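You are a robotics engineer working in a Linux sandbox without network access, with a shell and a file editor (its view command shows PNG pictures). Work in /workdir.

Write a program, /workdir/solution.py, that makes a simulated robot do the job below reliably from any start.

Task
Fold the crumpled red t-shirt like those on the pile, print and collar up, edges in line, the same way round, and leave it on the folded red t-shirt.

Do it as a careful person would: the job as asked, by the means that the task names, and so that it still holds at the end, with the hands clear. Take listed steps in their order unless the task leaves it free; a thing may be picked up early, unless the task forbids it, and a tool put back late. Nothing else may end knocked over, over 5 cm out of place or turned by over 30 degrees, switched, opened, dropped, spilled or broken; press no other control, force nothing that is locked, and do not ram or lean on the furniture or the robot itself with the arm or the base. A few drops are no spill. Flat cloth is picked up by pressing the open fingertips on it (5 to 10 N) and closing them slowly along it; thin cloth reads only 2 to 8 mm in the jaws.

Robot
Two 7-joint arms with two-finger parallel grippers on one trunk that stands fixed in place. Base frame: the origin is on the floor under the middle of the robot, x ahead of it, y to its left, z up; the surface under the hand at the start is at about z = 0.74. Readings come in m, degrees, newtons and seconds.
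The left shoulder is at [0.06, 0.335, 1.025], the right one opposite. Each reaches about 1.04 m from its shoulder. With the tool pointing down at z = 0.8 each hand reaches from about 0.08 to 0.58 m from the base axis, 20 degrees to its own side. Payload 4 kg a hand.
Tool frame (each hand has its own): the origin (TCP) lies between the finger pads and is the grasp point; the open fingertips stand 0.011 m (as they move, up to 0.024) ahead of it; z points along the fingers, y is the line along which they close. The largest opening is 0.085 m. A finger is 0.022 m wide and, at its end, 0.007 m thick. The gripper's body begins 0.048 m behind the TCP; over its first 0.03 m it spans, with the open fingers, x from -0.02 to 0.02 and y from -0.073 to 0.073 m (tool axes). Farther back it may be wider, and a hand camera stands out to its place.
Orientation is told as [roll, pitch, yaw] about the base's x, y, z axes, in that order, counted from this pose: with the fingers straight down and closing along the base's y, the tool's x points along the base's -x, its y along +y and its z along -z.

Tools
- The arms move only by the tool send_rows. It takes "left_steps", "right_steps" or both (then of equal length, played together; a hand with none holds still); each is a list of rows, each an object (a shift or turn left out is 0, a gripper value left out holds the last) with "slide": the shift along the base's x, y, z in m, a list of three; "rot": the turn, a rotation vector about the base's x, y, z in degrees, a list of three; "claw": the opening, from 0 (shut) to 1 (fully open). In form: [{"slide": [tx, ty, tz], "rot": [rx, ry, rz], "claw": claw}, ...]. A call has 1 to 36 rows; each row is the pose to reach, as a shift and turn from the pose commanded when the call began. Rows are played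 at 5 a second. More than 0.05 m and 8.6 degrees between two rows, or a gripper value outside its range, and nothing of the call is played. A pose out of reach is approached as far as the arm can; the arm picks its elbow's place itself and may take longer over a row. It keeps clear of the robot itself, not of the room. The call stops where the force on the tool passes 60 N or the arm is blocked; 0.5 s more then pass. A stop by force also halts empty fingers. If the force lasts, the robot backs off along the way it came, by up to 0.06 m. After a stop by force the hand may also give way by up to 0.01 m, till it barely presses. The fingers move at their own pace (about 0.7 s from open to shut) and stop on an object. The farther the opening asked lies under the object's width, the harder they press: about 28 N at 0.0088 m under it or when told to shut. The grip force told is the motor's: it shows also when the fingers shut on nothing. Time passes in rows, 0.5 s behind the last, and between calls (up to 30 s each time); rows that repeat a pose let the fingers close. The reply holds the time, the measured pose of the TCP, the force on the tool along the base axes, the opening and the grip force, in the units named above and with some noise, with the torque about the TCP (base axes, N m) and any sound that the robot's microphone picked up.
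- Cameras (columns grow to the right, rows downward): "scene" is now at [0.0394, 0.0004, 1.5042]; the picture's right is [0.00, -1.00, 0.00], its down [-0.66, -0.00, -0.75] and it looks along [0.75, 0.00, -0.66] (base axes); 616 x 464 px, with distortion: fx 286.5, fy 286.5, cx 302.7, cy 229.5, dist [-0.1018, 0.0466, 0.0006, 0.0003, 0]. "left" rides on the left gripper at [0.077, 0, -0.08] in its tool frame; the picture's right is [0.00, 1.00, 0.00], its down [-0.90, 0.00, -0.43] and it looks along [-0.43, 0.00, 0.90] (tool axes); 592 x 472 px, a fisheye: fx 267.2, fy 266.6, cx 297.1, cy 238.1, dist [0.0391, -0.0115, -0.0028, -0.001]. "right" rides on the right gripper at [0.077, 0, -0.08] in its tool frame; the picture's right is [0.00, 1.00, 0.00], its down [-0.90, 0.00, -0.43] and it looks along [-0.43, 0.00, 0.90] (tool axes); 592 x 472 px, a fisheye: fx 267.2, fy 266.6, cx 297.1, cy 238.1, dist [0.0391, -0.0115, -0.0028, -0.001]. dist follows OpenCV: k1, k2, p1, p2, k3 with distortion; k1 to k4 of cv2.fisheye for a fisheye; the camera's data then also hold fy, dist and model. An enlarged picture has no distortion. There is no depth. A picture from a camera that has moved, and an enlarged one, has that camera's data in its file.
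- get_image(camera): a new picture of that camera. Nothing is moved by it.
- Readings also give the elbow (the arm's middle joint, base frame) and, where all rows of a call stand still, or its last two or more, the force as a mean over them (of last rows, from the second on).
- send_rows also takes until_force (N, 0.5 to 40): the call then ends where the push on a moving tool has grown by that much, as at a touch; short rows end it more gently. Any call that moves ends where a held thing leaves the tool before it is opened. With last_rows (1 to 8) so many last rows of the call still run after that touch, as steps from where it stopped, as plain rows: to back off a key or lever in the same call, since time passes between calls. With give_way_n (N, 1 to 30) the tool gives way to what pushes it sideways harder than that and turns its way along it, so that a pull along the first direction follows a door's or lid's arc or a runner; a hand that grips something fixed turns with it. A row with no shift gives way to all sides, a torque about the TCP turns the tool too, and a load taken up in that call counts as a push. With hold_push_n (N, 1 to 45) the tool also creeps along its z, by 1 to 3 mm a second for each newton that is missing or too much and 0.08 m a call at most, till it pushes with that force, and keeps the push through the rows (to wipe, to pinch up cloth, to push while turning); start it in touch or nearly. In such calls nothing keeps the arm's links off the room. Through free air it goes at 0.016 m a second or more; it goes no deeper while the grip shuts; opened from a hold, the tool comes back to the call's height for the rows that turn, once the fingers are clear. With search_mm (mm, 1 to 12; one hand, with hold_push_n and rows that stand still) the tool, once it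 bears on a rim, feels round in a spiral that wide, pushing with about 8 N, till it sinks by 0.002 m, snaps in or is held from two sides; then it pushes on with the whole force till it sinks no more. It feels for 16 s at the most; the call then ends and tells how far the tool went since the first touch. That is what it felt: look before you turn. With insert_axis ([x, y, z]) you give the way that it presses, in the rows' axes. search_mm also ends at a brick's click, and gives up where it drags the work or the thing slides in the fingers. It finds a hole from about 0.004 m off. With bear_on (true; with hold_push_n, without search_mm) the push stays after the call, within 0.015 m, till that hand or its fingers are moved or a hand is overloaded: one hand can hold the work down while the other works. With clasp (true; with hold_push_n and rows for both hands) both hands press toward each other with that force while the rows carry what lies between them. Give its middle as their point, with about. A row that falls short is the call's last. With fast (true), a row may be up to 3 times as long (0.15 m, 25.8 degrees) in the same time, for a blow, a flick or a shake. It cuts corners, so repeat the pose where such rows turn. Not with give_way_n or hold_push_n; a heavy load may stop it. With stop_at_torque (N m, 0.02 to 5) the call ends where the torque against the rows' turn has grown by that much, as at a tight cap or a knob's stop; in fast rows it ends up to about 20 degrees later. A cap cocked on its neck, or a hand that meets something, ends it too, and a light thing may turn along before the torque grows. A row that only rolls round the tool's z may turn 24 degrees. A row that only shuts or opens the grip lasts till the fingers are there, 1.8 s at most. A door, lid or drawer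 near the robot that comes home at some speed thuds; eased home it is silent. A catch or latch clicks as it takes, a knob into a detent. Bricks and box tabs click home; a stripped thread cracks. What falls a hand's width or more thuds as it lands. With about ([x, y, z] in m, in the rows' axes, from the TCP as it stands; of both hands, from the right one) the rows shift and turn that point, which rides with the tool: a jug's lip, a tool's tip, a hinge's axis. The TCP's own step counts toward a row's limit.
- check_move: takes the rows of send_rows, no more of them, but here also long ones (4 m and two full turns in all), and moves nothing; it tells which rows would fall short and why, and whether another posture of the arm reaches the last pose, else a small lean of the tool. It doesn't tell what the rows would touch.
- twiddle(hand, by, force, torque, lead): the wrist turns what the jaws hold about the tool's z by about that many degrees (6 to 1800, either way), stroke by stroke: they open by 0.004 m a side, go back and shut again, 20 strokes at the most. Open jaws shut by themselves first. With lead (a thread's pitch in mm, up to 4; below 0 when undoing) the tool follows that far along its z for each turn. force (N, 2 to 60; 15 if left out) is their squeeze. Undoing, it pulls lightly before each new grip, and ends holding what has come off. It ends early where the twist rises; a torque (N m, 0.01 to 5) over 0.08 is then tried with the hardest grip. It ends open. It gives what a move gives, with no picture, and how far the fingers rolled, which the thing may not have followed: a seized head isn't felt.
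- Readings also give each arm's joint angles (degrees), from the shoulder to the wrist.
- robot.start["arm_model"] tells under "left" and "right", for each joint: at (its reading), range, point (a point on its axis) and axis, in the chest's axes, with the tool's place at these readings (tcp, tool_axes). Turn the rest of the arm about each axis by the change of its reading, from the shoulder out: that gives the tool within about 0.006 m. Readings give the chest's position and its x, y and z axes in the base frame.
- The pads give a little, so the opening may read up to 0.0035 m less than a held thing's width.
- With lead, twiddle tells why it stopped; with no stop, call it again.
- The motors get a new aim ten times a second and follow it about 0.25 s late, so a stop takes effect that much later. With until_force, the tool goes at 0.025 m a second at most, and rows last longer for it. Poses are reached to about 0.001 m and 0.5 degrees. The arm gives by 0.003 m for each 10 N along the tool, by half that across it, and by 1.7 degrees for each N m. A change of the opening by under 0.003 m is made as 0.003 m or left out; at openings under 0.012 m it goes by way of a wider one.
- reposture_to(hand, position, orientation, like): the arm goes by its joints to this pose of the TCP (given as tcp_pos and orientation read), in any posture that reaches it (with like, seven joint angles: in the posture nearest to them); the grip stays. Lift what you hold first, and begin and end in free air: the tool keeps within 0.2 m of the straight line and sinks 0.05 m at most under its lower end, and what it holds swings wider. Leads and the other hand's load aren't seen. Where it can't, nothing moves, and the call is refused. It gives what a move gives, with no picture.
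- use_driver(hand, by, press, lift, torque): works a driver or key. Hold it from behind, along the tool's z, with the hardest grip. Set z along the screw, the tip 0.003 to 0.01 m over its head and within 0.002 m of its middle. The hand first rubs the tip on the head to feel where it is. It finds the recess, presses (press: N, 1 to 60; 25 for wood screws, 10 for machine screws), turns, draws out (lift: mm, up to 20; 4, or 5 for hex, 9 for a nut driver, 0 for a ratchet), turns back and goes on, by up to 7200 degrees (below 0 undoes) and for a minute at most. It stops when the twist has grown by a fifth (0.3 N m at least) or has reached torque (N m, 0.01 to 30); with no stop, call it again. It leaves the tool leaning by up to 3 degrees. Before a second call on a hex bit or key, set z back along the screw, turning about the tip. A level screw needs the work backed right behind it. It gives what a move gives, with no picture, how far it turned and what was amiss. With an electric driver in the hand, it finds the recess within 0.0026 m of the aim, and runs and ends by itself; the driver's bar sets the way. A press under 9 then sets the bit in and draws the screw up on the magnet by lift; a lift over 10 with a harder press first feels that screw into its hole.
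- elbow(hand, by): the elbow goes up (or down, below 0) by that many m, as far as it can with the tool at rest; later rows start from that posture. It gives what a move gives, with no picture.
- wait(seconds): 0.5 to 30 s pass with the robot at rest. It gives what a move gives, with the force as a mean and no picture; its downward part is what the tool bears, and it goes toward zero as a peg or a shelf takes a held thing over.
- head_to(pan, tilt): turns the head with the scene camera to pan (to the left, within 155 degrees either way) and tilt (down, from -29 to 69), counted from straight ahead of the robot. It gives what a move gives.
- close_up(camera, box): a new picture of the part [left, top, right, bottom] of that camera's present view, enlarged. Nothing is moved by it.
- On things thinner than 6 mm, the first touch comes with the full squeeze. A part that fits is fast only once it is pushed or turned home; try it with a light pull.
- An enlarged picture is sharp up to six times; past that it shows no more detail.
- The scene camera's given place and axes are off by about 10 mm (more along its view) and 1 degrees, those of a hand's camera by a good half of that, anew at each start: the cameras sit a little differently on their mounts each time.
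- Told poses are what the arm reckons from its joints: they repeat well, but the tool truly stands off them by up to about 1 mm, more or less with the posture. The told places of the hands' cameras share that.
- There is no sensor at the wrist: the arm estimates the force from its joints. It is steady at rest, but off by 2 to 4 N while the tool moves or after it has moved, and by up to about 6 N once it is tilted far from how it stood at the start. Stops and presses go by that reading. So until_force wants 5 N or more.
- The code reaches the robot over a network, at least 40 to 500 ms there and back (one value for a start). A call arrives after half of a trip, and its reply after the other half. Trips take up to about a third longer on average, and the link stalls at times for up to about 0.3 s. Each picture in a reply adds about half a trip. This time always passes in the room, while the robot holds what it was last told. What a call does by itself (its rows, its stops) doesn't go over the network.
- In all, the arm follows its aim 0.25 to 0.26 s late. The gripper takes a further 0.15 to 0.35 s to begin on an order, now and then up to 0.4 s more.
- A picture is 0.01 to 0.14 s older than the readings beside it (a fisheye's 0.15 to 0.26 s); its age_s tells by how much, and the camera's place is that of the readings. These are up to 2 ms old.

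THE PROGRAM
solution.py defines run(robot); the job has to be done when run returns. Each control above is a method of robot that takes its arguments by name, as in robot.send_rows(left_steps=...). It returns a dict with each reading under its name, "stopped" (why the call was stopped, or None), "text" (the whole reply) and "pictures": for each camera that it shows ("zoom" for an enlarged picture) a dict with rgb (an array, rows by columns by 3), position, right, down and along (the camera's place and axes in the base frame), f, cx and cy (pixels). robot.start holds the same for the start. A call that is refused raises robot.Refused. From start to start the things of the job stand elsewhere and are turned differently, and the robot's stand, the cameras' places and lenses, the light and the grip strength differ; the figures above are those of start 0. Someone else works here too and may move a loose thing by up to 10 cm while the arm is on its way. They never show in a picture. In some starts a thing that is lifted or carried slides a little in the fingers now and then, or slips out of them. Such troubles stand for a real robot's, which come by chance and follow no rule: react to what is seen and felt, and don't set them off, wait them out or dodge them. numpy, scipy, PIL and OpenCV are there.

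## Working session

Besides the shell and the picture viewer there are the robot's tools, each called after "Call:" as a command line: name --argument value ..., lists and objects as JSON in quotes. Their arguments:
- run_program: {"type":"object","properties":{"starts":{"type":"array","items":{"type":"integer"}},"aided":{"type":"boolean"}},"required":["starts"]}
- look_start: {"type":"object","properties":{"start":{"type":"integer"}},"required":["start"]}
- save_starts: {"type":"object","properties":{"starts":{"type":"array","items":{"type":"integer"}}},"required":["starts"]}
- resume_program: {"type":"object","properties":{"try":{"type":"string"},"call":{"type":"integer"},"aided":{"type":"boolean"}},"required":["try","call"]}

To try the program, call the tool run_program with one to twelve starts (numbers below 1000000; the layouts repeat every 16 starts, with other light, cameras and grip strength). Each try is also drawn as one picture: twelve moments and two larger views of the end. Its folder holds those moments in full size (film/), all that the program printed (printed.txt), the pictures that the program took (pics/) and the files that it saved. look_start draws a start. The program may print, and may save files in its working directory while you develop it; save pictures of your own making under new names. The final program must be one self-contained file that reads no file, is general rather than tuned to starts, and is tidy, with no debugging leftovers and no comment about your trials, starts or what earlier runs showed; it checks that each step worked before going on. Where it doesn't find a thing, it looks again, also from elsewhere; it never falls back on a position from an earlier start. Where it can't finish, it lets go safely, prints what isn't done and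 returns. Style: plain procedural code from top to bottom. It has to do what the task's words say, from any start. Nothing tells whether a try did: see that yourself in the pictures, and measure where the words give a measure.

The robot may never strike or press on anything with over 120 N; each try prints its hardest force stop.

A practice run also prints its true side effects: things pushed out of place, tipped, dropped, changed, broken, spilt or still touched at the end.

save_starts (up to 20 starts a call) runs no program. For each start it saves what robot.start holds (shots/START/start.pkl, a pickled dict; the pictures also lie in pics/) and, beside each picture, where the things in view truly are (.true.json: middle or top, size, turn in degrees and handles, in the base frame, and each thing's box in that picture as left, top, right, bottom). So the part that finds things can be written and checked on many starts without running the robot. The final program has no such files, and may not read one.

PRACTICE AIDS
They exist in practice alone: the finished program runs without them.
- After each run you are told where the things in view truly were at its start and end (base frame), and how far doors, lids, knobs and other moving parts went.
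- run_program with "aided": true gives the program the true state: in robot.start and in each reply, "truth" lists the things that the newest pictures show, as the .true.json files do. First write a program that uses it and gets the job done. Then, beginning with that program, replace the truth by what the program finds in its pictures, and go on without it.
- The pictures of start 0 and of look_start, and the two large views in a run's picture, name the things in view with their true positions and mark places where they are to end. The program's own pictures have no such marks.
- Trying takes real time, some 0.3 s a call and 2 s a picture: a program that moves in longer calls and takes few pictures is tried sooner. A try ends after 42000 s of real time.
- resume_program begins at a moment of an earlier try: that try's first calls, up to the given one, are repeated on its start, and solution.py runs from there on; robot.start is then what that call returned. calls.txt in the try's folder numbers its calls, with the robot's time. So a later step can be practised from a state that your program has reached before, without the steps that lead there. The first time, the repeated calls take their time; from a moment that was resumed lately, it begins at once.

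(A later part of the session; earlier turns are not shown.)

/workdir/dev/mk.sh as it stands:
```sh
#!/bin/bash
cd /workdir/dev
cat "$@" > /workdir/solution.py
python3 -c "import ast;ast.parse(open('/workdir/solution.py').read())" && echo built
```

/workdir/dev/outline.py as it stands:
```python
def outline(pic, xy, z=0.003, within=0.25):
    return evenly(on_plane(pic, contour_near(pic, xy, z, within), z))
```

Call:
run_program --starts '[177,179,180,181,182,184,186,188,189,190,191,192]'

```text
start 177: the program ran to its end; ended at 245 s after 91 calls; force stops 0; side effects: none; picture: runs/052_start177/film.png
truly, at the start (base frame, m): red pile top [0.516, 0.32, 0.794], turned -90.0 degrees; red t-shirt middle [0.579, -0.314, 0.766], its own corners (two of the hem, then the upper outer ends) [[0.578, -0.333, 0.741], [0.622, -0.283, 0.741], [0.65, -0.25, 0.745], [0.53, -0.399, 0.741]], the middle of its top edge [0.688, -0.278, 0.741], 24% lying open; folded red t-shirt middle [0.511, 0.316, 0.783], turned -89.0 degrees; folded red t-shirt middle [0.521, 0.32, 0.762], turned -91.0 degrees; shirt board middle [0.516, 0.32, 0.746], turned -90.0 degrees
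truly, at the end (base frame, m): red pile top [0.516, 0.32, 0.794], turned -90.0 degrees; red t-shirt middle [0.509, 0.321, 0.81], its own corners (two of the hem, then the upper outer ends) [[0.571, 0.348, 0.8], [0.566, 0.306, 0.799], [0.536, 0.275, 0.811], [0.552, 0.365, 0.819]], the middle of its top edge [0.629, 0.318, 0.792], 27% lying open; folded red t-shirt middle [0.511, 0.316, 0.783], turned -89.0 degrees; folded red t-shirt middle [0.521, 0.32, 0.762], turned -91.0 degrees; shirt board middle [0.516, 0.32, 0.746], turned -90.0 degrees
the shirt lies folded on the pile

start 179: the program ran to its end; ended at 243 s after 92 calls; force stops 0; side effects: none; picture: runs/052_start179/film.png
truly, at the start (base frame, m): red pile top [0.516, 0.32, 0.794], turned -90.0 degrees; red t-shirt middle [0.516, -0.38, 0.766], its own corners (two of the hem, then the upper outer ends) [[0.506, -0.396, 0.741], [0.569, -0.374, 0.741], [0.608, -0.359, 0.745], [0.431, -0.431, 0.741]], the middle of its top edge [0.629, -0.401, 0.741], 24% lying open; folded red t-shirt middle [0.511, 0.315, 0.783], turned -89.0 degrees; folded red t-shirt middle [0.521, 0.319, 0.762], turned -91.0 degrees; shirt board middle [0.516, 0.32, 0.746], turned -90.0 degrees
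truly, at the end (base frame, m): red pile top [0.516, 0.32, 0.794], turned -90.0 degrees; red t-shirt middle [0.507, 0.317, 0.809], its own corners (two of the hem, then the upper outer ends) [[0.597, 0.346, 0.799], [0.579, 0.284, 0.8], [0.556, 0.275, 0.806], [0.541, 0.375, 0.819]], the middle of its top edge [0.624, 0.319, 0.795], 26% lying open; folded red t-shirt middle [0.511, 0.315, 0.783], turned -89.0 degrees; folded red t-shirt middle [0.521, 0.319, 0.762], turned -91.0 degrees; shirt board middle [0.516, 0.32, 0.746], turned -90.0 degrees
the shirt lies folded on the pile

start 180: the program ran to its end; ended at 200 s after 93 calls; force stops 0; side effects: none; picture: runs/052_start180/film.png
truly, at the start (base frame, m): red pile top [0.565, 0.364, 0.794], turned -92.0 degrees; red t-shirt middle [0.601, -0.26, 0.766], its own corners (two of the hem, then the upper outer ends) [[0.597, -0.279, 0.741], [0.649, -0.237, 0.741], [0.682, -0.21, 0.745], [0.538, -0.336, 0.741]], the middle of its top edge [0.715, -0.244, 0.741], 24% lying open; folded red t-shirt middle [0.56, 0.36, 0.783], turned -90.0 degrees; folded red t-shirt middle [0.57, 0.362, 0.762], turned -93.0 degrees; shirt board middle [0.565, 0.364, 0.746], turned -92.0 degrees
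truly, at the end (base frame, m): red pile top [0.565, 0.364, 0.794], turned -92.0 degrees; red t-shirt middle [0.557, 0.352, 0.81], its own corners (two of the hem, then the upper outer ends) [[0.651, 0.38, 0.798], [0.62, 0.324, 0.809], [0.578, 0.338, 0.817], [0.601, 0.389, 0.812]], the middle of its top edge [0.668, 0.343, 0.795], 26% lying open; folded red t-shirt middle [0.56, 0.36, 0.783], turned -90.0 degrees; folded red t-shirt middle [0.57, 0.362, 0.762], turned -93.0 degrees; shirt board middle [0.565, 0.364, 0.746], turned -92.0 degrees
the shirt lies folded on the pile

start 181: the program ran to its end; ended at 245 s after 95 calls; force stops 0; side effects: none; picture: runs/052_start181/film.png
truly, at the start (base frame, m): red pile top [0.516, 0.52, 0.794], turned -90.0 degrees; red t-shirt middle [0.533, -0.163, 0.766], its own corners (two of the hem, then the upper outer ends) [[0.531, -0.182, 0.741], [0.578, -0.134, 0.741], [0.608, -0.104, 0.745], [0.479, -0.245, 0.741]], the middle of its top edge [0.644, -0.133, 0.741], 24% lying open; folded red t-shirt middle [0.511, 0.516, 0.783], turned -89.0 degrees; folded red t-shirt middle [0.521, 0.52, 0.762], turned -91.0 degrees; shirt board middle [0.516, 0.52, 0.746], turned -90.0 degrees
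truly, at the end (base frame, m): red pile top [0.516, 0.52, 0.794], turned -90.0 degrees; red t-shirt middle [0.497, 0.516, 0.808], its own corners (two of the hem, then the upper outer ends) [[0.588, 0.55, 0.803], [0.567, 0.508, 0.8], [0.54, 0.461, 0.812], [0.514, 0.566, 0.814]], the middle of its top edge [0.609, 0.534, 0.795], 26% lying open; folded red t-shirt middle [0.511, 0.515, 0.783], turned -89.0 degrees; folded red t-shirt middle [0.521, 0.52, 0.762], turned -91.0 degrees; shirt board middle [0.516, 0.52, 0.746], turned -90.0 degrees
the shirt lies folded on the pile

start 182: the program ran to its end; ended at 204 s after 91 calls; force stops 0; side effects: none; picture: runs/052_start182/film.png
truly, at the start (base frame, m): red pile top [0.516, 0.32, 0.794], turned -90.0 degrees; red t-shirt middle [0.56, -0.315, 0.766], its own corners (two of the hem, then the upper outer ends) [[0.547, -0.33, 0.741], [0.613, -0.317, 0.741], [0.654, -0.308, 0.745], [0.468, -0.353, 0.741]], the middle of its top edge [0.668, -0.353, 0.741], 24% lying open; folded red t-shirt middle [0.511, 0.316, 0.783], turned -89.0 degrees; folded red t-shirt middle [0.521, 0.32, 0.762], turned -91.0 degrees; shirt board middle [0.516, 0.32, 0.746], turned -90.0 degrees
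truly, at the end (base frame, m): red pile top [0.516, 0.32, 0.794], turned -90.0 degrees; red t-shirt middle [0.508, 0.315, 0.808], its own corners (two of the hem, then the upper outer ends) [[0.58, 0.343, 0.8], [0.585, 0.293, 0.798], [0.551, 0.281, 0.81], [0.542, 0.358, 0.813]], the middle of its top edge [0.628, 0.317, 0.792], 27% lying open; folded red t-shirt middle [0.511, 0.316, 0.783], turned -89.0 degrees; folded red t-shirt middle [0.521, 0.32, 0.762], turned -91.0 degrees; shirt board middle [0.516, 0.32, 0.746], turned -90.0 degrees
the shirt lies folded on the pile

start 184: the program ran to its end; ended at 236 s after 92 calls; force stops 0; side effects: none; picture: runs/052_start184/film.png
truly, at the start (base frame, m): red pile top [0.615, 0.34, 0.794], turned -98.0 degrees; red t-shirt middle [0.588, -0.369, 0.766], its own corners (two of the hem, then the upper outer ends) [[0.582, -0.387, 0.741], [0.639, -0.352, 0.741], [0.674, -0.33, 0.745], [0.516, -0.437, 0.741]], the middle of its top edge [0.703, -0.367, 0.741], 24% lying open; folded red t-shirt middle [0.609, 0.337, 0.783], turned -97.0 degrees; folded red t-shirt middle [0.619, 0.333, 0.762], turned -99.0 degrees
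truly, at the end (base frame, m): red pile top [0.615, 0.34, 0.794], turned -98.0 degrees; red t-shirt middle [0.61, 0.334, 0.809], its own corners (two of the hem, then the upper outer ends) [[0.702, 0.386, 0.798], [0.666, 0.296, 0.804], [0.655, 0.304, 0.811], [0.655, 0.361, 0.804]], the middle of its top edge [0.727, 0.326, 0.789], 27% lying open; folded red t-shirt middle [0.609, 0.336, 0.783], turned -97.0 degrees; folded red t-shirt middle [0.619, 0.333, 0.762], turned -99.0 degrees; shirt board middle [0.615, 0.34, 0.746], turned -98.0 degrees
the shirt lies folded on the pile

start 186: the program ran to its end; ended at 228 s after 93 calls; force stops 0; side effects: none; picture: runs/052_start186/film.png
truly, at the start (base frame, m): red pile top [0.516, 0.37, 0.794], turned -90.0 degrees; red t-shirt middle [0.534, -0.335, 0.766], its own corners (two of the hem, then the upper outer ends) [[0.524, -0.351, 0.741], [0.587, -0.329, 0.741], [0.626, -0.314, 0.745], [0.449, -0.386, 0.741]], the middle of its top edge [0.647, -0.356, 0.741], 24% lying open; folded red t-shirt middle [0.511, 0.365, 0.783], turned -89.0 degrees; folded red t-shirt middle [0.521, 0.369, 0.762], turned -91.0 degrees; shirt board middle [0.516, 0.37, 0.746], turned -90.0 degrees
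truly, at the end (base frame, m): red pile top [0.516, 0.37, 0.794], turned -90.0 degrees; red t-shirt middle [0.514, 0.367, 0.808], its own corners (two of the hem, then the upper outer ends) [[0.608, 0.416, 0.8], [0.586, 0.344, 0.806], [0.548, 0.319, 0.807], [0.525, 0.405, 0.805]], the middle of its top edge [0.627, 0.369, 0.79], 26% lying open; folded red t-shirt middle [0.511, 0.365, 0.783], turned -89.0 degrees; folded red t-shirt middle [0.521, 0.369, 0.762], turned -91.0 degrees; shirt board middle [0.516, 0.37, 0.746], turned -90.0 degrees
the shirt lies folded on the pile

start 188: the program ran to its end; ended at 222 s after 93 calls; force stops 0; side effects: none; picture: runs/052_start188/film.png
truly, at the start (base frame, m): red pile top [0.466, 0.37, 0.794], turned -90.0 degrees; red t-shirt middle [0.49, -0.259, 0.766], its own corners (two of the hem, then the upper outer ends) [[0.485, -0.277, 0.741], [0.54, -0.24, 0.741], [0.575, -0.216, 0.745], [0.42, -0.328, 0.741]], the middle of its top edge [0.605, -0.253, 0.741], 24% lying open; folded red t-shirt middle [0.461, 0.365, 0.783], turned -89.0 degrees; folded red t-shirt middle [0.471, 0.37, 0.762], turned -91.0 degrees; shirt board middle [0.466, 0.37, 0.746], turned -90.0 degrees
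truly, at the end (base frame, m): red pile top [0.466, 0.37, 0.794], turned -90.0 degrees; red t-shirt middle [0.461, 0.365, 0.809], its own corners (two of the hem, then the upper outer ends) [[0.545, 0.402, 0.8], [0.527, 0.349, 0.801], [0.506, 0.344, 0.808], [0.471, 0.412, 0.809]], the middle of its top edge [0.578, 0.371, 0.791], 27% lying open; folded red t-shirt middle [0.461, 0.366, 0.783], turned -89.0 degrees; folded red t-shirt middle [0.471, 0.37, 0.762], turned -91.0 degrees; shirt board middle [0.466, 0.37, 0.746], turned -90.0 degrees
the shirt lies folded on the pile

start 189: the program ran to its end; ended at 205 s after 95 calls; force stops 0; side effects: none; picture: runs/052_start189/film.png
truly, at the start (base frame, m): red pile top [0.516, 0.52, 0.794], turned -90.0 degrees; red t-shirt middle [0.534, -0.149, 0.766], its own corners (two of the hem, then the upper outer ends) [[0.534, -0.168, 0.741], [0.577, -0.117, 0.741], [0.604, -0.085, 0.745], [0.486, -0.235, 0.741]], the middle of its top edge [0.643, -0.111, 0.741], 24% lying open; folded red t-shirt middle [0.511, 0.516, 0.783], turned -89.0 degrees; folded red t-shirt middle [0.521, 0.52, 0.762], turned -91.0 degrees; shirt board middle [0.516, 0.52, 0.746], turned -90.0 degrees
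truly, at the end (base frame, m): red pile top [0.516, 0.52, 0.794], turned -90.0 degrees; red t-shirt middle [0.504, 0.518, 0.808], its own corners (two of the hem, then the upper outer ends) [[0.587, 0.553, 0.801], [0.577, 0.5, 0.803], [0.554, 0.475, 0.808], [0.524, 0.544, 0.812]], the middle of its top edge [0.621, 0.523, 0.798], 27% lying open; folded red t-shirt middle [0.511, 0.515, 0.783], turned -89.0 degrees; folded red t-shirt middle [0.521, 0.52, 0.762], turned -91.0 degrees; shirt board middle [0.516, 0.52, 0.746], turned -90.0 degrees
the shirt lies folded on the pile

start 190: the program ran to its end; ended at 244 s after 92 calls; force stops 0; side effects: none; picture: runs/052_start190/film.png
truly, at the start (base frame, m): red pile top [0.516, 0.292, 0.794], turned -95.0 degrees; red t-shirt middle [0.548, -0.3, 0.766], its own corners (two of the hem, then the upper outer ends) [[0.544, -0.318, 0.741], [0.596, -0.277, 0.741], [0.629, -0.251, 0.745], [0.484, -0.375, 0.741]], the middle of its top edge [0.662, -0.285, 0.741], 24% lying open; folded red t-shirt middle [0.51, 0.288, 0.783], turned -94.0 degrees; folded red t-shirt middle [0.52, 0.287, 0.762], turned -97.0 degrees; shirt board middle [0.516, 0.292, 0.746], turned -95.0 degrees
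truly, at the end (base frame, m): red pile top [0.515, 0.292, 0.794], turned -95.0 degrees; red t-shirt middle [0.509, 0.287, 0.809], its own corners (two of the hem, then the upper outer ends) [[0.602, 0.321, 0.798], [0.574, 0.242, 0.801], [0.551, 0.269, 0.805], [0.55, 0.33, 0.804]], the middle of its top edge [0.62, 0.275, 0.795], 27% lying open; folded red t-shirt middle [0.51, 0.288, 0.783], turned -94.0 degrees; folded red t-shirt middle [0.52, 0.287, 0.762], turned -97.0 degrees; shirt board middle [0.516, 0.292, 0.746], turned -95.0 degrees
the shirt lies folded on the pile

start 191: the program ran to its end; ended at 225 s after 91 calls; force stops 0; side effects: none; picture: runs/052_start191/film.png
truly, at the start (base frame, m): red pile top [0.516, 0.42, 0.794], turned -90.0 degrees; red t-shirt middle [0.502, -0.209, 0.766], its own corners (two of the hem, then the upper outer ends) [[0.493, -0.225, 0.741], [0.555, -0.2, 0.741], [0.594, -0.183, 0.745], [0.42, -0.264, 0.741]], the middle of its top edge [0.616, -0.225, 0.741], 24% lying open; folded red t-shirt middle [0.511, 0.415, 0.783], turned -89.0 degrees; folded red t-shirt middle [0.521, 0.419, 0.762], turned -91.0 degrees; shirt board middle [0.516, 0.42, 0.746], turned -90.0 degrees
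truly, at the end (base frame, m): red pile top [0.516, 0.42, 0.794], turned -90.0 degrees; red t-shirt middle [0.507, 0.417, 0.808], its own corners (two of the hem, then the upper outer ends) [[0.586, 0.442, 0.8], [0.592, 0.387, 0.8], [0.524, 0.391, 0.816], [0.526, 0.45, 0.807]], the middle of its top edge [0.626, 0.414, 0.794], 26% lying open; folded red t-shirt middle [0.511, 0.415, 0.783], turned -89.0 degrees; folded red t-shirt middle [0.521, 0.419, 0.762], turned -91.0 degrees; shirt board middle [0.516, 0.42, 0.746], turned -90.0 degrees
the shirt lies folded on the pile

start 192: the program ran to its end; ended at 243 s after 93 calls; force stops 0; side effects: none; picture: runs/052_start192/film.png
truly, at the start (base frame, m): red pile top [0.666, 0.37, 0.794], turned -90.0 degrees; red t-shirt middle [0.628, -0.26, 0.766], its own corners (two of the hem, then the upper outer ends) [[0.62, -0.277, 0.741], [0.679, -0.247, 0.741], [0.717, -0.228, 0.745], [0.55, -0.321, 0.741]], the middle of its top edge [0.742, -0.267, 0.741], 24% lying open; folded red t-shirt middle [0.661, 0.366, 0.783], turned -89.0 degrees; folded red t-shirt middle [0.671, 0.37, 0.762], turned -91.0 degrees; shirt board middle [0.666, 0.37, 0.746], turned -90.0 degrees
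truly, at the end (base frame, m): red pile top [0.666, 0.37, 0.794], turned -90.0 degrees; red t-shirt middle [0.657, 0.367, 0.809], its own corners (two of the hem, then the upper outer ends) [[0.745, 0.425, 0.798], [0.704, 0.34, 0.799], [0.7, 0.339, 0.809], [0.695, 0.395, 0.802]], the middle of its top edge [0.781, 0.36, 0.788], 28% lying open; folded red t-shirt middle [0.661, 0.366, 0.783], turned -89.0 degrees; folded red t-shirt middle [0.671, 0.37, 0.762], turned -91.0 degrees; shirt board middle [0.666, 0.37, 0.746], turned -90.0 degrees
the shirt lies folded on the pile
```

```bash
cd /workdir/dev; cat rep2.sh; cat fin.py; cat seq.py; cat lib.py; ls /workdir
```

```text
#!/bin/bash
# rep2.sh RUN starts: one line a start
r=$1; shift
for s in "$@"; do echo "== $s $(python3 - /workdir/runs/${r}_start$s/log.txt <<'P'
import sys,re
o=[]
for l in open(sys.argv[1]):
    l=l.strip()
    if l.startswith('NOTE variant'): o.append(l[13:])
    elif l.startswith('NOTE state'): o.append('S%d%s'%(l.count("'")//2,'H' if 'hem True' in l else ''))
    elif l.startswith('NOTE flat'): o.append('FLAT'+''.join(re.findall(r'\[.*?\]',l)[1:]).replace(' ','').replace('0.','.'))
    elif l.startswith('NOTE flip'): w=l.split(); o.append(w[2][0]+w[3][0].upper()+(w[4] if w[2]=='sleeve' else w[5][:-1])[1:])
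    elif l.startswith('NOTE packet'): o.append('PACKET'+'x'.join(l.split()[-2:]))
    elif l.startswith('NOTE strip'): o.append('STRIP')
    elif l.startswith('NOTE final'): o.append('FINAL'+l[11:].replace(' ','').replace('0.','.'))
    elif l.startswith('TROUBLE'): o.append('!'+l[8:60]+'!')
    elif 'stopped' in l: o.append('STOP')
print(' '.join(o)[:int(__import__('os').environ.get('N',520))])
P
)"; done
"""fin.py RUN starts [W cols]: top views of the pile after each delivery."""
exec(open('/workdir/dev/lib.py').read())
run=sys.argv[1]; ts=[]; W=int(sys.argv[3]) if len(sys.argv)>3 else 330; cols=int(sys.argv[4]) if len(sys.argv)>4 else 6
for s in sys.argv[2].split(','):
    P=pics(run,s,'left')
    L=[l for l in open(f'/workdir/runs/{run}_start{s}/log.txt') if l.startswith('   pic') and ' left t=' in l]
    idx=[i for i,l in enumerate(L) if 'faults' in l and (i==0 or 'faults' not in L[i-1])]
    P=P[len(P)-len(L):]
    for n,i in enumerate(idx):
        p=P[i]; sh=outline(p,p['position'][:2]-[0.05,0],0.075,0.35); c=(sh.max(0)+sh.min(0))/2
        t=Top(p,c,0.3,W,0.075); cv2.putText(t.im,f'{s}.{n}',(W-85,12),0,0.42,(0,255,255),1); ts.append(t)
sheet(ts,cols)
"""seq.py RUN size W cols starts idxs [cam]: top views round the shirt."""
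exec(open('/workdir/dev/lib.py').read())
import re
run,size,W,cols=sys.argv[1],float(sys.argv[2]),int(sys.argv[3]),int(sys.argv[4]); ts=[]
cam=sys.argv[7] if len(sys.argv)>7 else 'right'
for s in sys.argv[5].split(','):
    P=pics(run,s,cam)
    own=[eval(re.search(r'own (.*) neck',l).group(1)) if ' own ' in l else None for l in open(f'/workdir/runs/{run}_start{s}/log.txt') if l.startswith('   pic') and f' {cam} t=' in l]
    for i in map(int,sys.argv[6].split(',')):
        if not -len(P)<=i<len(P): ts.append(np.zeros((W,W,3),np.uint8)); continue
        p=P[i]; z=0.065 if cam=='left' and size<0.4 else 0.005
        try:
            sh=outline(p,p['position'][:2]-[0.05,0],z,0.35); c=(sh.max(0)+sh.min(0))/2
        except Trouble: c=p['position'][:2]
        t=Top(p,c,size,W,z); cv2.putText(t.im,'%.2f,%.2f'%tuple(c),(W-85,12),0,0.42,(0,255,255),1)
        if len(own)==len(P) and own[i]:
            for q,col in zip(own[i],((255,0,0),(255,0,0),(0,255,0),(0,255,255))): t.dot(q,col,2)
        ts.append(t)
sheet(ts,cols)
import glob, json, sys
for _f in ('a_geo','b_arm','c_see'): exec(open(f'/workdir/src/{_f}.py').read())
exec(open('/workdir/dev/outline.py').read())
def load(path):
    d=json.load(open(path.replace('.png','.json')))
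    d={k:(np.array(v) if isinstance(v,list) else v) for k,v in d.items()}
    d['rgb']=cv2.imread(path)[:,:,::-1].copy(); d['name']=path.split('/')[-3][9:]+':'+path.split('/')[-1][:5]
    return d
def pics(run,s,cam):
    fs=sorted(glob.glob(f'/workdir/runs/{run}_start{s}/pics/*_{cam}.png'))
    return [load(f) for f in fs if not f.split('/')[-1].startswith('000')]
class Top:
    def __init__(s,pic,c,size,W,z,gain=1.3):
        s.c=np.array(c,float); s.r=size/W; s.W=W
        s.im=np.clip(colours_at(pic,grid(s.c,toward(180),size,size,s.r),z)*gain,0,255).astype(np.uint8)[:W,:W,::-1].copy()
        cv2.putText(s.im,pic['name'],(2,12),0,0.42,(0,255,255),1)
    def px(s,p):
        q=(s.c-np.array(p)[...,:2])/s.r+s.W/2; return q[...,::-1].round().astype(np.int32)
    def line(s,p,col=(0,255,255),closed=True): cv2.polylines(s.im,[s.px(p)],closed,col,1)
    def dot(s,p,col=(255,255,0),r=3): cv2.circle(s.im,tuple(int(v) for v in s.px(p)),r,col,1)
def sheet(ts,cols):
    ims=[t.im if hasattr(t,'im') else t for t in ts]
    while len(ims)%cols: ims.append(ims[0]*0)
    cv2.imwrite('/tmp/m.png',np.vstack([np.hstack(ims[i:i+cols]) for i in range(0,len(ims),cols)]))
def things(s): return json.load(open(f'/workdir/shots/{s%16}/pics/000_scene.true.json'))['things']
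dev
pics
runs
shots
solution.py
src
start0
```

```bash
cd /workdir/src; cat clean.sh; cat mk.sh; wc -l *.py; cat a_geo.py b_arm.py
```

```text
#!/bin/bash
cd /workdir/src
cat a_geo.py b_arm.py c_see.py d_grip.py e_job.py | grep -v '^ *note(' > /workdir/solution.py
python3 -c "import ast;ast.parse(open('/workdir/solution.py').read())" && echo built clean
#!/bin/bash
cd /workdir/src
cat a_geo.py b_arm.py c_see.py "$@" > /workdir/solution.py
python3 -c "import ast;ast.parse(open('/workdir/solution.py').read())" && echo built
  163 a_geo.py
  162 b_arm.py
  148 c_see.py
   73 d_grip.py
  398 e_job.py
    2 v.py
   11 x_d.py
   11 x_e.py
   23 x_hem.py
   40 x_sl.py
   13 x_survey.py
  116 z_dev.py
 1160 total
"""Shake out the crumpled t-shirt, fold it like those on the pile and lay it on top of them."""
import cv2
import numpy as np
from scipy.optimize import least_squares
from scipy.spatial import cKDTree
from scipy.spatial.transform import Rotation

TABLE = 0.74                        # heights below are counted from the table top
FINGER = 0.0245                     # from the TCP to the tips of the shut fingers
SIDE = {'left': 1, 'right': -1}
OTHER = {'left': 'right', 'right': 'left'}

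LENGTH = 0.44                       # of the flat shirt, from the points of the collar to the hem
WIDTH = 0.314                       # of its body
SPAN = 0.45                         # between the hands that hold it by the tips of its sleeves
SLEEVE_AT = 0.15                    # from the collar down to the middle of the cuffs
FOLD_AT_SLEEVE = 0.089              # from the shirt's middle line to the side folds
FOLD_AT_HEM = 0.079                 # the same at the hem, which goes underneath and must not show
FOLD_ACROSS = 0.216                 # from the collar to the last fold
PILE_RADIUS = 0.16                  # a circle this large takes in the pile

STATE = {}                          # the robot, its last reply, the poses last sent, the cameras' corrections


class Trouble(Exception):
    """A step did not come out as it should."""


class Missed(Trouble):
    """The fingers caught no cloth; it still lies where it lay."""


def need(condition, complaint):
    if not condition:
        raise Trouble(complaint)


# ---------------------------------------------------------------- plane geometry

def unit(v):
    return np.asarray(v, float) / max(np.linalg.norm(v), 1e-9)


def heading(v):
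    return np.degrees(np.arctan2(v[1], v[0]))


def toward(angle):
    return np.array([np.cos(np.radians(angle)), np.sin(np.radians(angle))])


def left_of(v):
    return np.array([-v[1], v[0]])


def wrap(angle, near=0.0, period=360.0):
    return near + (angle - near + period / 2) % period - period / 2


def area_of(shape):
    return cv2.contourArea(shape.astype(np.float32))


def middle_of(shape):
    m = cv2.moments(shape.astype(np.float32))
    return np.array([m['m10'], m['m01']]) / m['m00']


def evenly(shape, step=0.002):
    """A closed outline with its points at equal steps."""
    loop = np.vstack([shape, shape[:1]])
    s = np.r_[0, np.cumsum(np.linalg.norm(np.diff(loop, axis=0), axis=1))]
    t = np.arange(0, s[-1], step)
    return np.c_[np.interp(t, s, loop[:, 0]), np.interp(t, s, loop[:, 1])]


def gaps(points, shape):
    """Signed distances of points from a closed outline."""
    t = np.roll(shape, -3, 0) - np.roll(shape, 3, 0)
    n = np.c_[t[:, 1], -t[:, 0]] / np.maximum(np.linalg.norm(t, axis=1), 1e-9)[:, None]
    d, k = cKDTree(shape).query(points)
    along = ((points - shape[k]) * n[k]).sum(1)
    return np.where(d < 0.004, along, np.sign(along) * d)


def edge_from(shape, start, way, band=0.008):
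    """The point where the outline ends, going from `start` along `way`."""
    d = shape - start
    near = np.abs(d @ left_of(way)) < band
    need(near.any(), 'there is no edge of cloth where one should be')
    return start + way * (d[near] @ way).max()


def way_out(shape, k, reach=0.03):
    """The way out of the cloth at point k of an even outline."""
    n = int(reach / 0.002)
    return unit(unit(shape[k] - shape[k - n]) + unit(shape[k] - shape[(k + n) % len(shape)]))


def farthest(shape, way):
    return shape[(shape @ way).argmax()]


def lobes_of(shape):
    """Tip and way out of each lobe of an outline; those that stick out far and are broad come first."""
    middle = middle_of(shape)
    r = np.linalg.norm(shape - middle, axis=1)
    mask = cv2.fillPoly(np.zeros((800, 800), np.uint8), [((shape - middle) * 1000 + 400).round().astype(np.int32)], 1)
    core = np.argwhere(cv2.distanceTransform(mask, cv2.DIST_L2, 5) > 20)[:, ::-1] / 1000 - 0.4

    def bulk(k):
        near = np.linalg.norm(core + middle - shape[k], axis=1) < 0.045
        return min(r[k] - 0.02, np.linalg.norm(core[near], axis=1).max(initial=r[k] - 0.06))
    peaks = [k for k in range(len(r)) if r[k] == np.roll(r, 20 - k)[:41].max()]
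    return [(shape[k], way_out(shape, k)) for k in sorted(peaks, key=lambda k: -bulk(k))]


def hem_of(shape):
    """The two corners of a hem that faces away from the robot (the left one first), or None: a straight edge between two square sides."""
    best, least = None, 0.035
    for angle in range(-60, 61, 5):
        band = shape[shape @ toward(angle) > (shape @ toward(angle)).max() - 0.06]
        a, b = farthest(band, toward(angle + 45)), farthest(band, toward(angle - 45))
        across = unit(a - b)
        out = -left_of(across)
        if 0.26 < np.linalg.norm(a - b) < 0.345 and abs(wrap(heading(out) - angle)) < 5 and np.ptp(shape @ out) > 0.23:
            bends = [1.5 * (edge_from(shape, p, out) - p) @ out for p in np.linspace(a, b, 7)[1:-1]]
            flares = [(edge_from(shape, c - out * d, s * across) - c) @ across for c, s in ((a, 1), (b, -1)) for d in (0.05, 0.1, 0.14)]
            if np.abs(bends + flares).max() < least:
                best, least = (a, b), np.abs(bends + flares).max()
    return best


def collar_of(shape):
    """The two points of a collar that faces the robot (the left one first), or None."""
    corners = np.sort(cv2.convexHull(shape.astype(np.float32), returnPoints=False)[:, 0])
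    middle = (shape[:, 1].min() + shape[:, 1].max()) / 2
    best, deepest = None, 0.006
    for i, j in zip(corners, np.roll(corners, -1)):
        a, b = sorted((shape[i], shape[j]), key=lambda p: -p[1])
        inward = -left_of(unit(a - b))
        depth = ((np.roll(shape, -i, 0)[:(j - i) % len(shape) + 1] - a) @ inward).max()
        foremost = min(a[0], b[0]) < shape[:, 0].min() + 0.01 and b[1] - 0.035 < middle < a[1] + 0.035
        if foremost and 0.075 < np.linalg.norm(a - b) < 0.135 and inward[0] > 0.93 and deepest < depth < 0.04:
            best, deepest = (a, b), depth
    return best


def frame_of(shape, neck):
    """The middle of the collar (`neck` where it does not show), the way from the hem to it, and the way to the robot's left."""
    neck = np.mean(collar_of(shape) or [neck], 0)
    foot = np.mean([edge_from(shape, neck + (0.36, 0), toward(a)) for a in (90, -90)], 0)
    return neck, unit(neck - foot), -left_of(unit(neck - foot))


def midline_of(shape, neck):
    """As frame_of, but midway between the two long edges of the folded strip."""
    neck, up, across = frame_of(shape, neck)
    top, foot = (np.mean([edge_from(shape, neck - up * d, s * across) for d in depths for s in (1, -1)], 0) for depths in ((0.05, 0.1), (0.32, 0.36)))
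    up = unit(top - foot)
    return top + up * ((neck - top) @ up), up, -left_of(up)


# ---------------------------------------------------------------- arms

def pose(xy, z, yaw, lean=(0.0, 0.0), claw=np.nan):
    """Place and height of the fingertips, heading of the camera's side, lean of the fingers, opening."""
    return np.array([xy[0], xy[1], z, yaw, lean[0], lean[1], claw], float)


def shifted(p, dxy=(0, 0), dz=0.0, claw=np.nan, lean=None, yaw=None):
    return pose(p[:2] + dxy, p[2] + dz, p[3] if yaw is None else yaw, p[4:6] if lean is None else lean, claw)


def placed(p, xy, z, claw=np.nan, lean=None, yaw=None):
    return shifted(p, np.array(xy) - p[:2], z - p[2], claw, lean, yaw)


def inward(hand, amount):
    return np.array([0.0, -SIDE[hand] * amount])


def parked(hand):
    return pose((0.46, 0.45 * SIDE[hand]), 0.28, 0.0, claw=0.42)


def tool_axis(lean):
    a = np.radians(np.hypot(*lean))
    return np.r_[np.sin(a) * unit(lean), -np.cos(a)]


def tcp_of(p):
    return p[:3] + [0, 0, TABLE] - FINGER * tool_axis(p[4:6])


def rotation_of(p):
    return Rotation.from_rotvec([p[5], -p[4], 0], degrees=True) * Rotation.from_euler('z', p[3] + 180, degrees=True)


def measured(hand, near):
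    """The pose that the last reply tells, with the heading taken nearest to `near`."""
    R = Rotation.from_euler('xyz', STATE['reply'][hand + '_orientation'], degrees=True)
    z = R.apply([0, 0, -1])
    lean = unit(z[:2]) * np.degrees(np.arctan2(np.hypot(z[0], z[1]), -z[2]))
    upright = Rotation.from_rotvec([lean[1], -lean[0], 0], degrees=True).inv() * R
    tip = np.array(STATE['reply'][hand + '_tcp_pos']) + FINGER * z
    return pose(tip, tip[2] - TABLE, wrap(upright.as_euler('xyz', degrees=True)[2] - 180, near), lean)


def shoulder(hand):
    return np.array([0.06, 0.335 * SIDE[hand], 1.025 - TABLE])


def azimuth(hand, xy):
    return heading(np.array(xy[:2]) - shoulder(hand)[:2])


def reachable(hand, xyz, lean):
    """Whether the wrist is within the arm's span, and need not bend too far."""
    z = tool_axis(lean)
    arm = np.array(xyz[:3]) - 0.334 * z - shoulder(hand)
    d = np.linalg.norm(arm)
    if not 0.30 < d < 0.70:
        return False
    bend = np.arccos((d * d + 0.314 ** 2 - 0.421 ** 2) / (2 * d * 0.314))
    return np.degrees(np.arccos(z @ arm / d) - bend) < 100


def within_reach(hand, p):
    """The same pose, leaned no more than the arm needs."""
    out = toward(azimuth(hand, p))
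    for a in sorted(range(-50, 81), key=abs):
        if reachable(hand, p, p[4:6] + out * a):
            return np.r_[p[:4], p[4:6] + out * a, p[6]]
    return p


def row_to(begin, p):
    row = {'slide': (tcp_of(p) - tcp_of(begin)).tolist(), 'rot': (rotation_of(p) * rotation_of(begin).inv()).as_rotvec(degrees=True).tolist()}
    return row if np.isnan(p[6]) else dict(row, claw=float(np.clip(p[6], 0, 1)))


def play(paths, **options):
    """Send the poses as rows; tells whether all of them were played."""
    for first in range(0, max(len(p) for p in paths.values()), 36):
        part = {hand: path[first:first + 36] for hand, path in paths.items()}
        rows = {hand + '_steps': [row_to(STATE[hand], p) for p in path] for hand, path in part.items()}
        try:
            reply = STATE['reply'] = STATE['robot'].send_rows(**rows, **options)
        except STATE['robot'].Refused:
            return False
        if reply['stopped'] or 'out of reach' in reply['text']:
            STATE.update({hand: measured(hand, STATE[hand][3]) for hand in part})
            return False
        STATE.update({hand: shifted(path[-1]) for hand, path in part.items()})
    return True


def between(hand, p, q, n):
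    """n poses from p to q, each leaned as far as the arm needs."""
    return [within_reach(hand, np.r_[p[:6] + (q - p)[:6] * i / n, q[6]]) for i in range(1, n + 1)]


def move(ways, step=0.045, hold=0, **options):
    """Take each hand through its list of poses, in step with the other one."""
    step, turn = (0.11, 21.0) if options.get('fast') else (step, 8.0)
    paths = {hand: [STATE[hand]] for hand in ways}
    for k in range(max(len(w) for w in ways.values())):
        goal = {hand: within_reach(hand, w[min(k, len(w) - 1)]) for hand, w in ways.items()}
        for n in range(1, 80):
            legs = {hand: between(hand, paths[hand][-1], p, n) for hand, p in goal.items()}
            rows = np.vstack([np.diff(paths[hand][-1:] + leg, axis=0) for hand, leg in legs.items()])
            if np.linalg.norm(rows[:, :3], axis=1).max() <= step and np.linalg.norm(rows[:, 3:6], axis=1).max() <= turn:
                break
        for hand, leg in legs.items():
            paths[hand] += leg
    return play({hand: path[1:] + path[-1:] * hold for hand, path in paths.items()}, **options)


def both(*pairs):
    return {hand: [pair[hand] for pair in pairs] for hand in SIDE}


def raise_elbow(hand):
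    """Bring an arm that has wound itself up back to the plain posture, elbow on top; the tool keeps its pose."""
    p, q = STATE[hand], STATE['reply'][hand + '_joint angles']
    if q[1] < 0 or not -75 < q[2] < 45:
        like = [-SIDE[hand] * azimuth(hand, p), abs(q[1]), 0.0, q[3], 0.0, abs(q[5]), SIDE[hand] * (azimuth(hand, p) - p[3])]
        try:
            STATE['reply'] = STATE['robot'].reposture_to(hand=hand, position=tcp_of(p).tolist(), like=np.array(like).tolist(),
                                                         orientation=rotation_of(p).as_euler('xyz', degrees=True).tolist())
            STATE[hand] = measured(hand, p[3])
        except STATE['robot'].Refused:
            pass


def make_room(hands):
    """Park the hands that are not among these."""
    idle = [hand for hand in SIDE if hand not in hands and np.linalg.norm((STATE[hand] - parked(hand))[:3]) > 0.02]
    if idle:
        move({hand: [parked(hand)] for hand in idle}, fast=True)
    for hand in idle:
        raise_elbow(hand)


def picture(camera):
    return corrected(STATE['robot'].get_image(camera=camera)['pictures'][camera], STATE['fix'].get(camera, np.zeros(6)))


def view(hand, xy, yaw=0.0, z=0.28):
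    """A picture from a hand that points at xy; the other hand makes room."""
    out = toward(azimuth(hand, xy))
    for lean in range(45):
        p = pose(xy - out * z * np.tan(np.radians(lean)), z, yaw, out * lean, 1.0)
        if reachable(hand, p, p[4:6]):
            break
    else:
        p = pose(xy, z, yaw, claw=1.0)
    move({hand: [p], OTHER[hand]: [parked(OTHER[hand])]}, fast=True, hold=1)
    pic = picture(hand)
    for arm in SIDE:
        raise_elbow(arm)
    return pic
```

```bash
cd /workdir/dev; N=600 ./rep2.sh 052 177 179 180 181 182 184 186 188 189 190 191 192; python3 fin.py 052 177,179,180,181,182,184,186,188,189,190,191,192 380 4
```

```text
== 177 S0 S1 S2H S2H S3H FLAT[.428,.429,.427][.317,.317,.316][.193,.188] sR.176 sR.082 cR.163 cR.08 sL.184 sL.075 cL.15 cL.046 STRIP PACKET0.214x0.169 FINAL[.015,-.004,.004,-.007]print.218[-.004,.002]thick.04
== 179 S0 S1 S2H S2H S3H FLAT[.43,.432,.434][.312,.309,.316][.177,.198] sR.187 sR.08 cR.144 cR.056 sL.17 sL.072 cL.171 cL.062 STRIP PACKET0.213x0.166 FINAL[.009,-.001,-.007,.001]print.228[-.008,.001]thick.039
== 180 S0 S1 S2H S2H S3H FLAT[.433,.431,.423][.316,.315,.313][.203,.188] sR.175 sR.074 cR.162 cR.076 sL.201 sL.074 cL.161 cL.066 STRIP PACKET0.211x0.164 FINAL[.01,.002,-.006,.005]print.219[-.01,-.009]thick.039
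== 181 S0 S1 S2H S2H S3H FLAT[.431,.426,.431][.319,.318,.314][.185,.182] sR.175 sR.082 cR.16 cR.033 sL.186 sL.082 cL.164 cL.054 STRIP PACKET0.213x0.178 FINAL[.001,.003,-.001,-.001]print.221[-.018,.004]thick.037
== 182 S0 S1 S2H S2H S3H FLAT[.426,.426,.427][.318,.318,.318][.193,.195] sR.183 sR.083 cR.154 cR.072 sL.185 sL.079 cL.161 cL.051 STRIP PACKET0.218x0.173 FINAL[.015,-.002,-.005,.005]print.2[-.004,-.005]thick.034
== 184 S0 S1 S2H S2H S3H FLAT[.425,.426,.427][.315,.314,.315][.201,.202] sR.186 sR.085 cR.161 cR.056 sL.188 sL.078 cL.166 cL.065 STRIP PACKET0.214x0.176 FINAL[.01,-.006,-.0,.005]print.199[-.001,-.005]thick.041
== 186 S0 S1 S2H S2H S3H FLAT[.42,.419,.42][.317,.319,.316][.199,.193] sR.176 sR.078 cR.164 cR.078 sL.199 sL.081 cL.16 cL.055 STRIP PACKET0.21x0.175 FINAL[.01,-.009,.003,-.002]print.215[-.007,-.001]thick.037
== 188 S0 S1 S2H S2H S3H FLAT[.424,.421,.422][.318,.317,.318][.188,.195] sR.195 sR.086 cR.153 cR.067 sL.182 sL.08 cL.167 cL.057 STRIP PACKET0.211x0.176 FINAL[.011,-.005,-.002,.007]print.22[-.007,-.007]thick.038
== 189 S0 S1 S2H S2H S3H FLAT[.43,.429,.432][.317,.317,.315][.206,.182] sR.167 sR.084 cR.156 cR.04 sL.205 sL.08 cL.16 cL.07 STRIP PACKET0.213x0.171 FINAL[.006,.003,.005,-.007]print.226[-.008,-.001]thick.036
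== 190 S0 S1 S2H S2H S3H FLAT[.425,.425,.428][.317,.315,.311][.196,.203] sR.202 sR.083 cR.156 cR.078 sL.181 sL.084 cL.168 cL.074 STRIP PACKET0.209x0.18 FINAL[.006,-.002,-.001,.007]print.208[-.01,-.006]thick.037
== 191 S0 S1 S2H S2H S3H FLAT[.428,.431,.433][.317,.315,.316][.196,.197] sR.192 sR.085 cR.152 cR.055 sL.195 sL.081 cL.167 cL.077 STRIP PACKET0.214x0.17 FINAL[.011,-.004,-.005,.001]print.215[-.007,-.008]thick.038
== 192 S0 S1 S2H S2H S3H FLAT[.426,.419,.418][.312,.312,.315][.205,.19] sR.181 sR.086 cR.157 cR.06 sL.204 sL.079 cL.154 cL.058 STRIP PACKET0.215x0.172 FINAL[.014,-.0,.0,.001]print.203[-.002,-.004]thick.04
```

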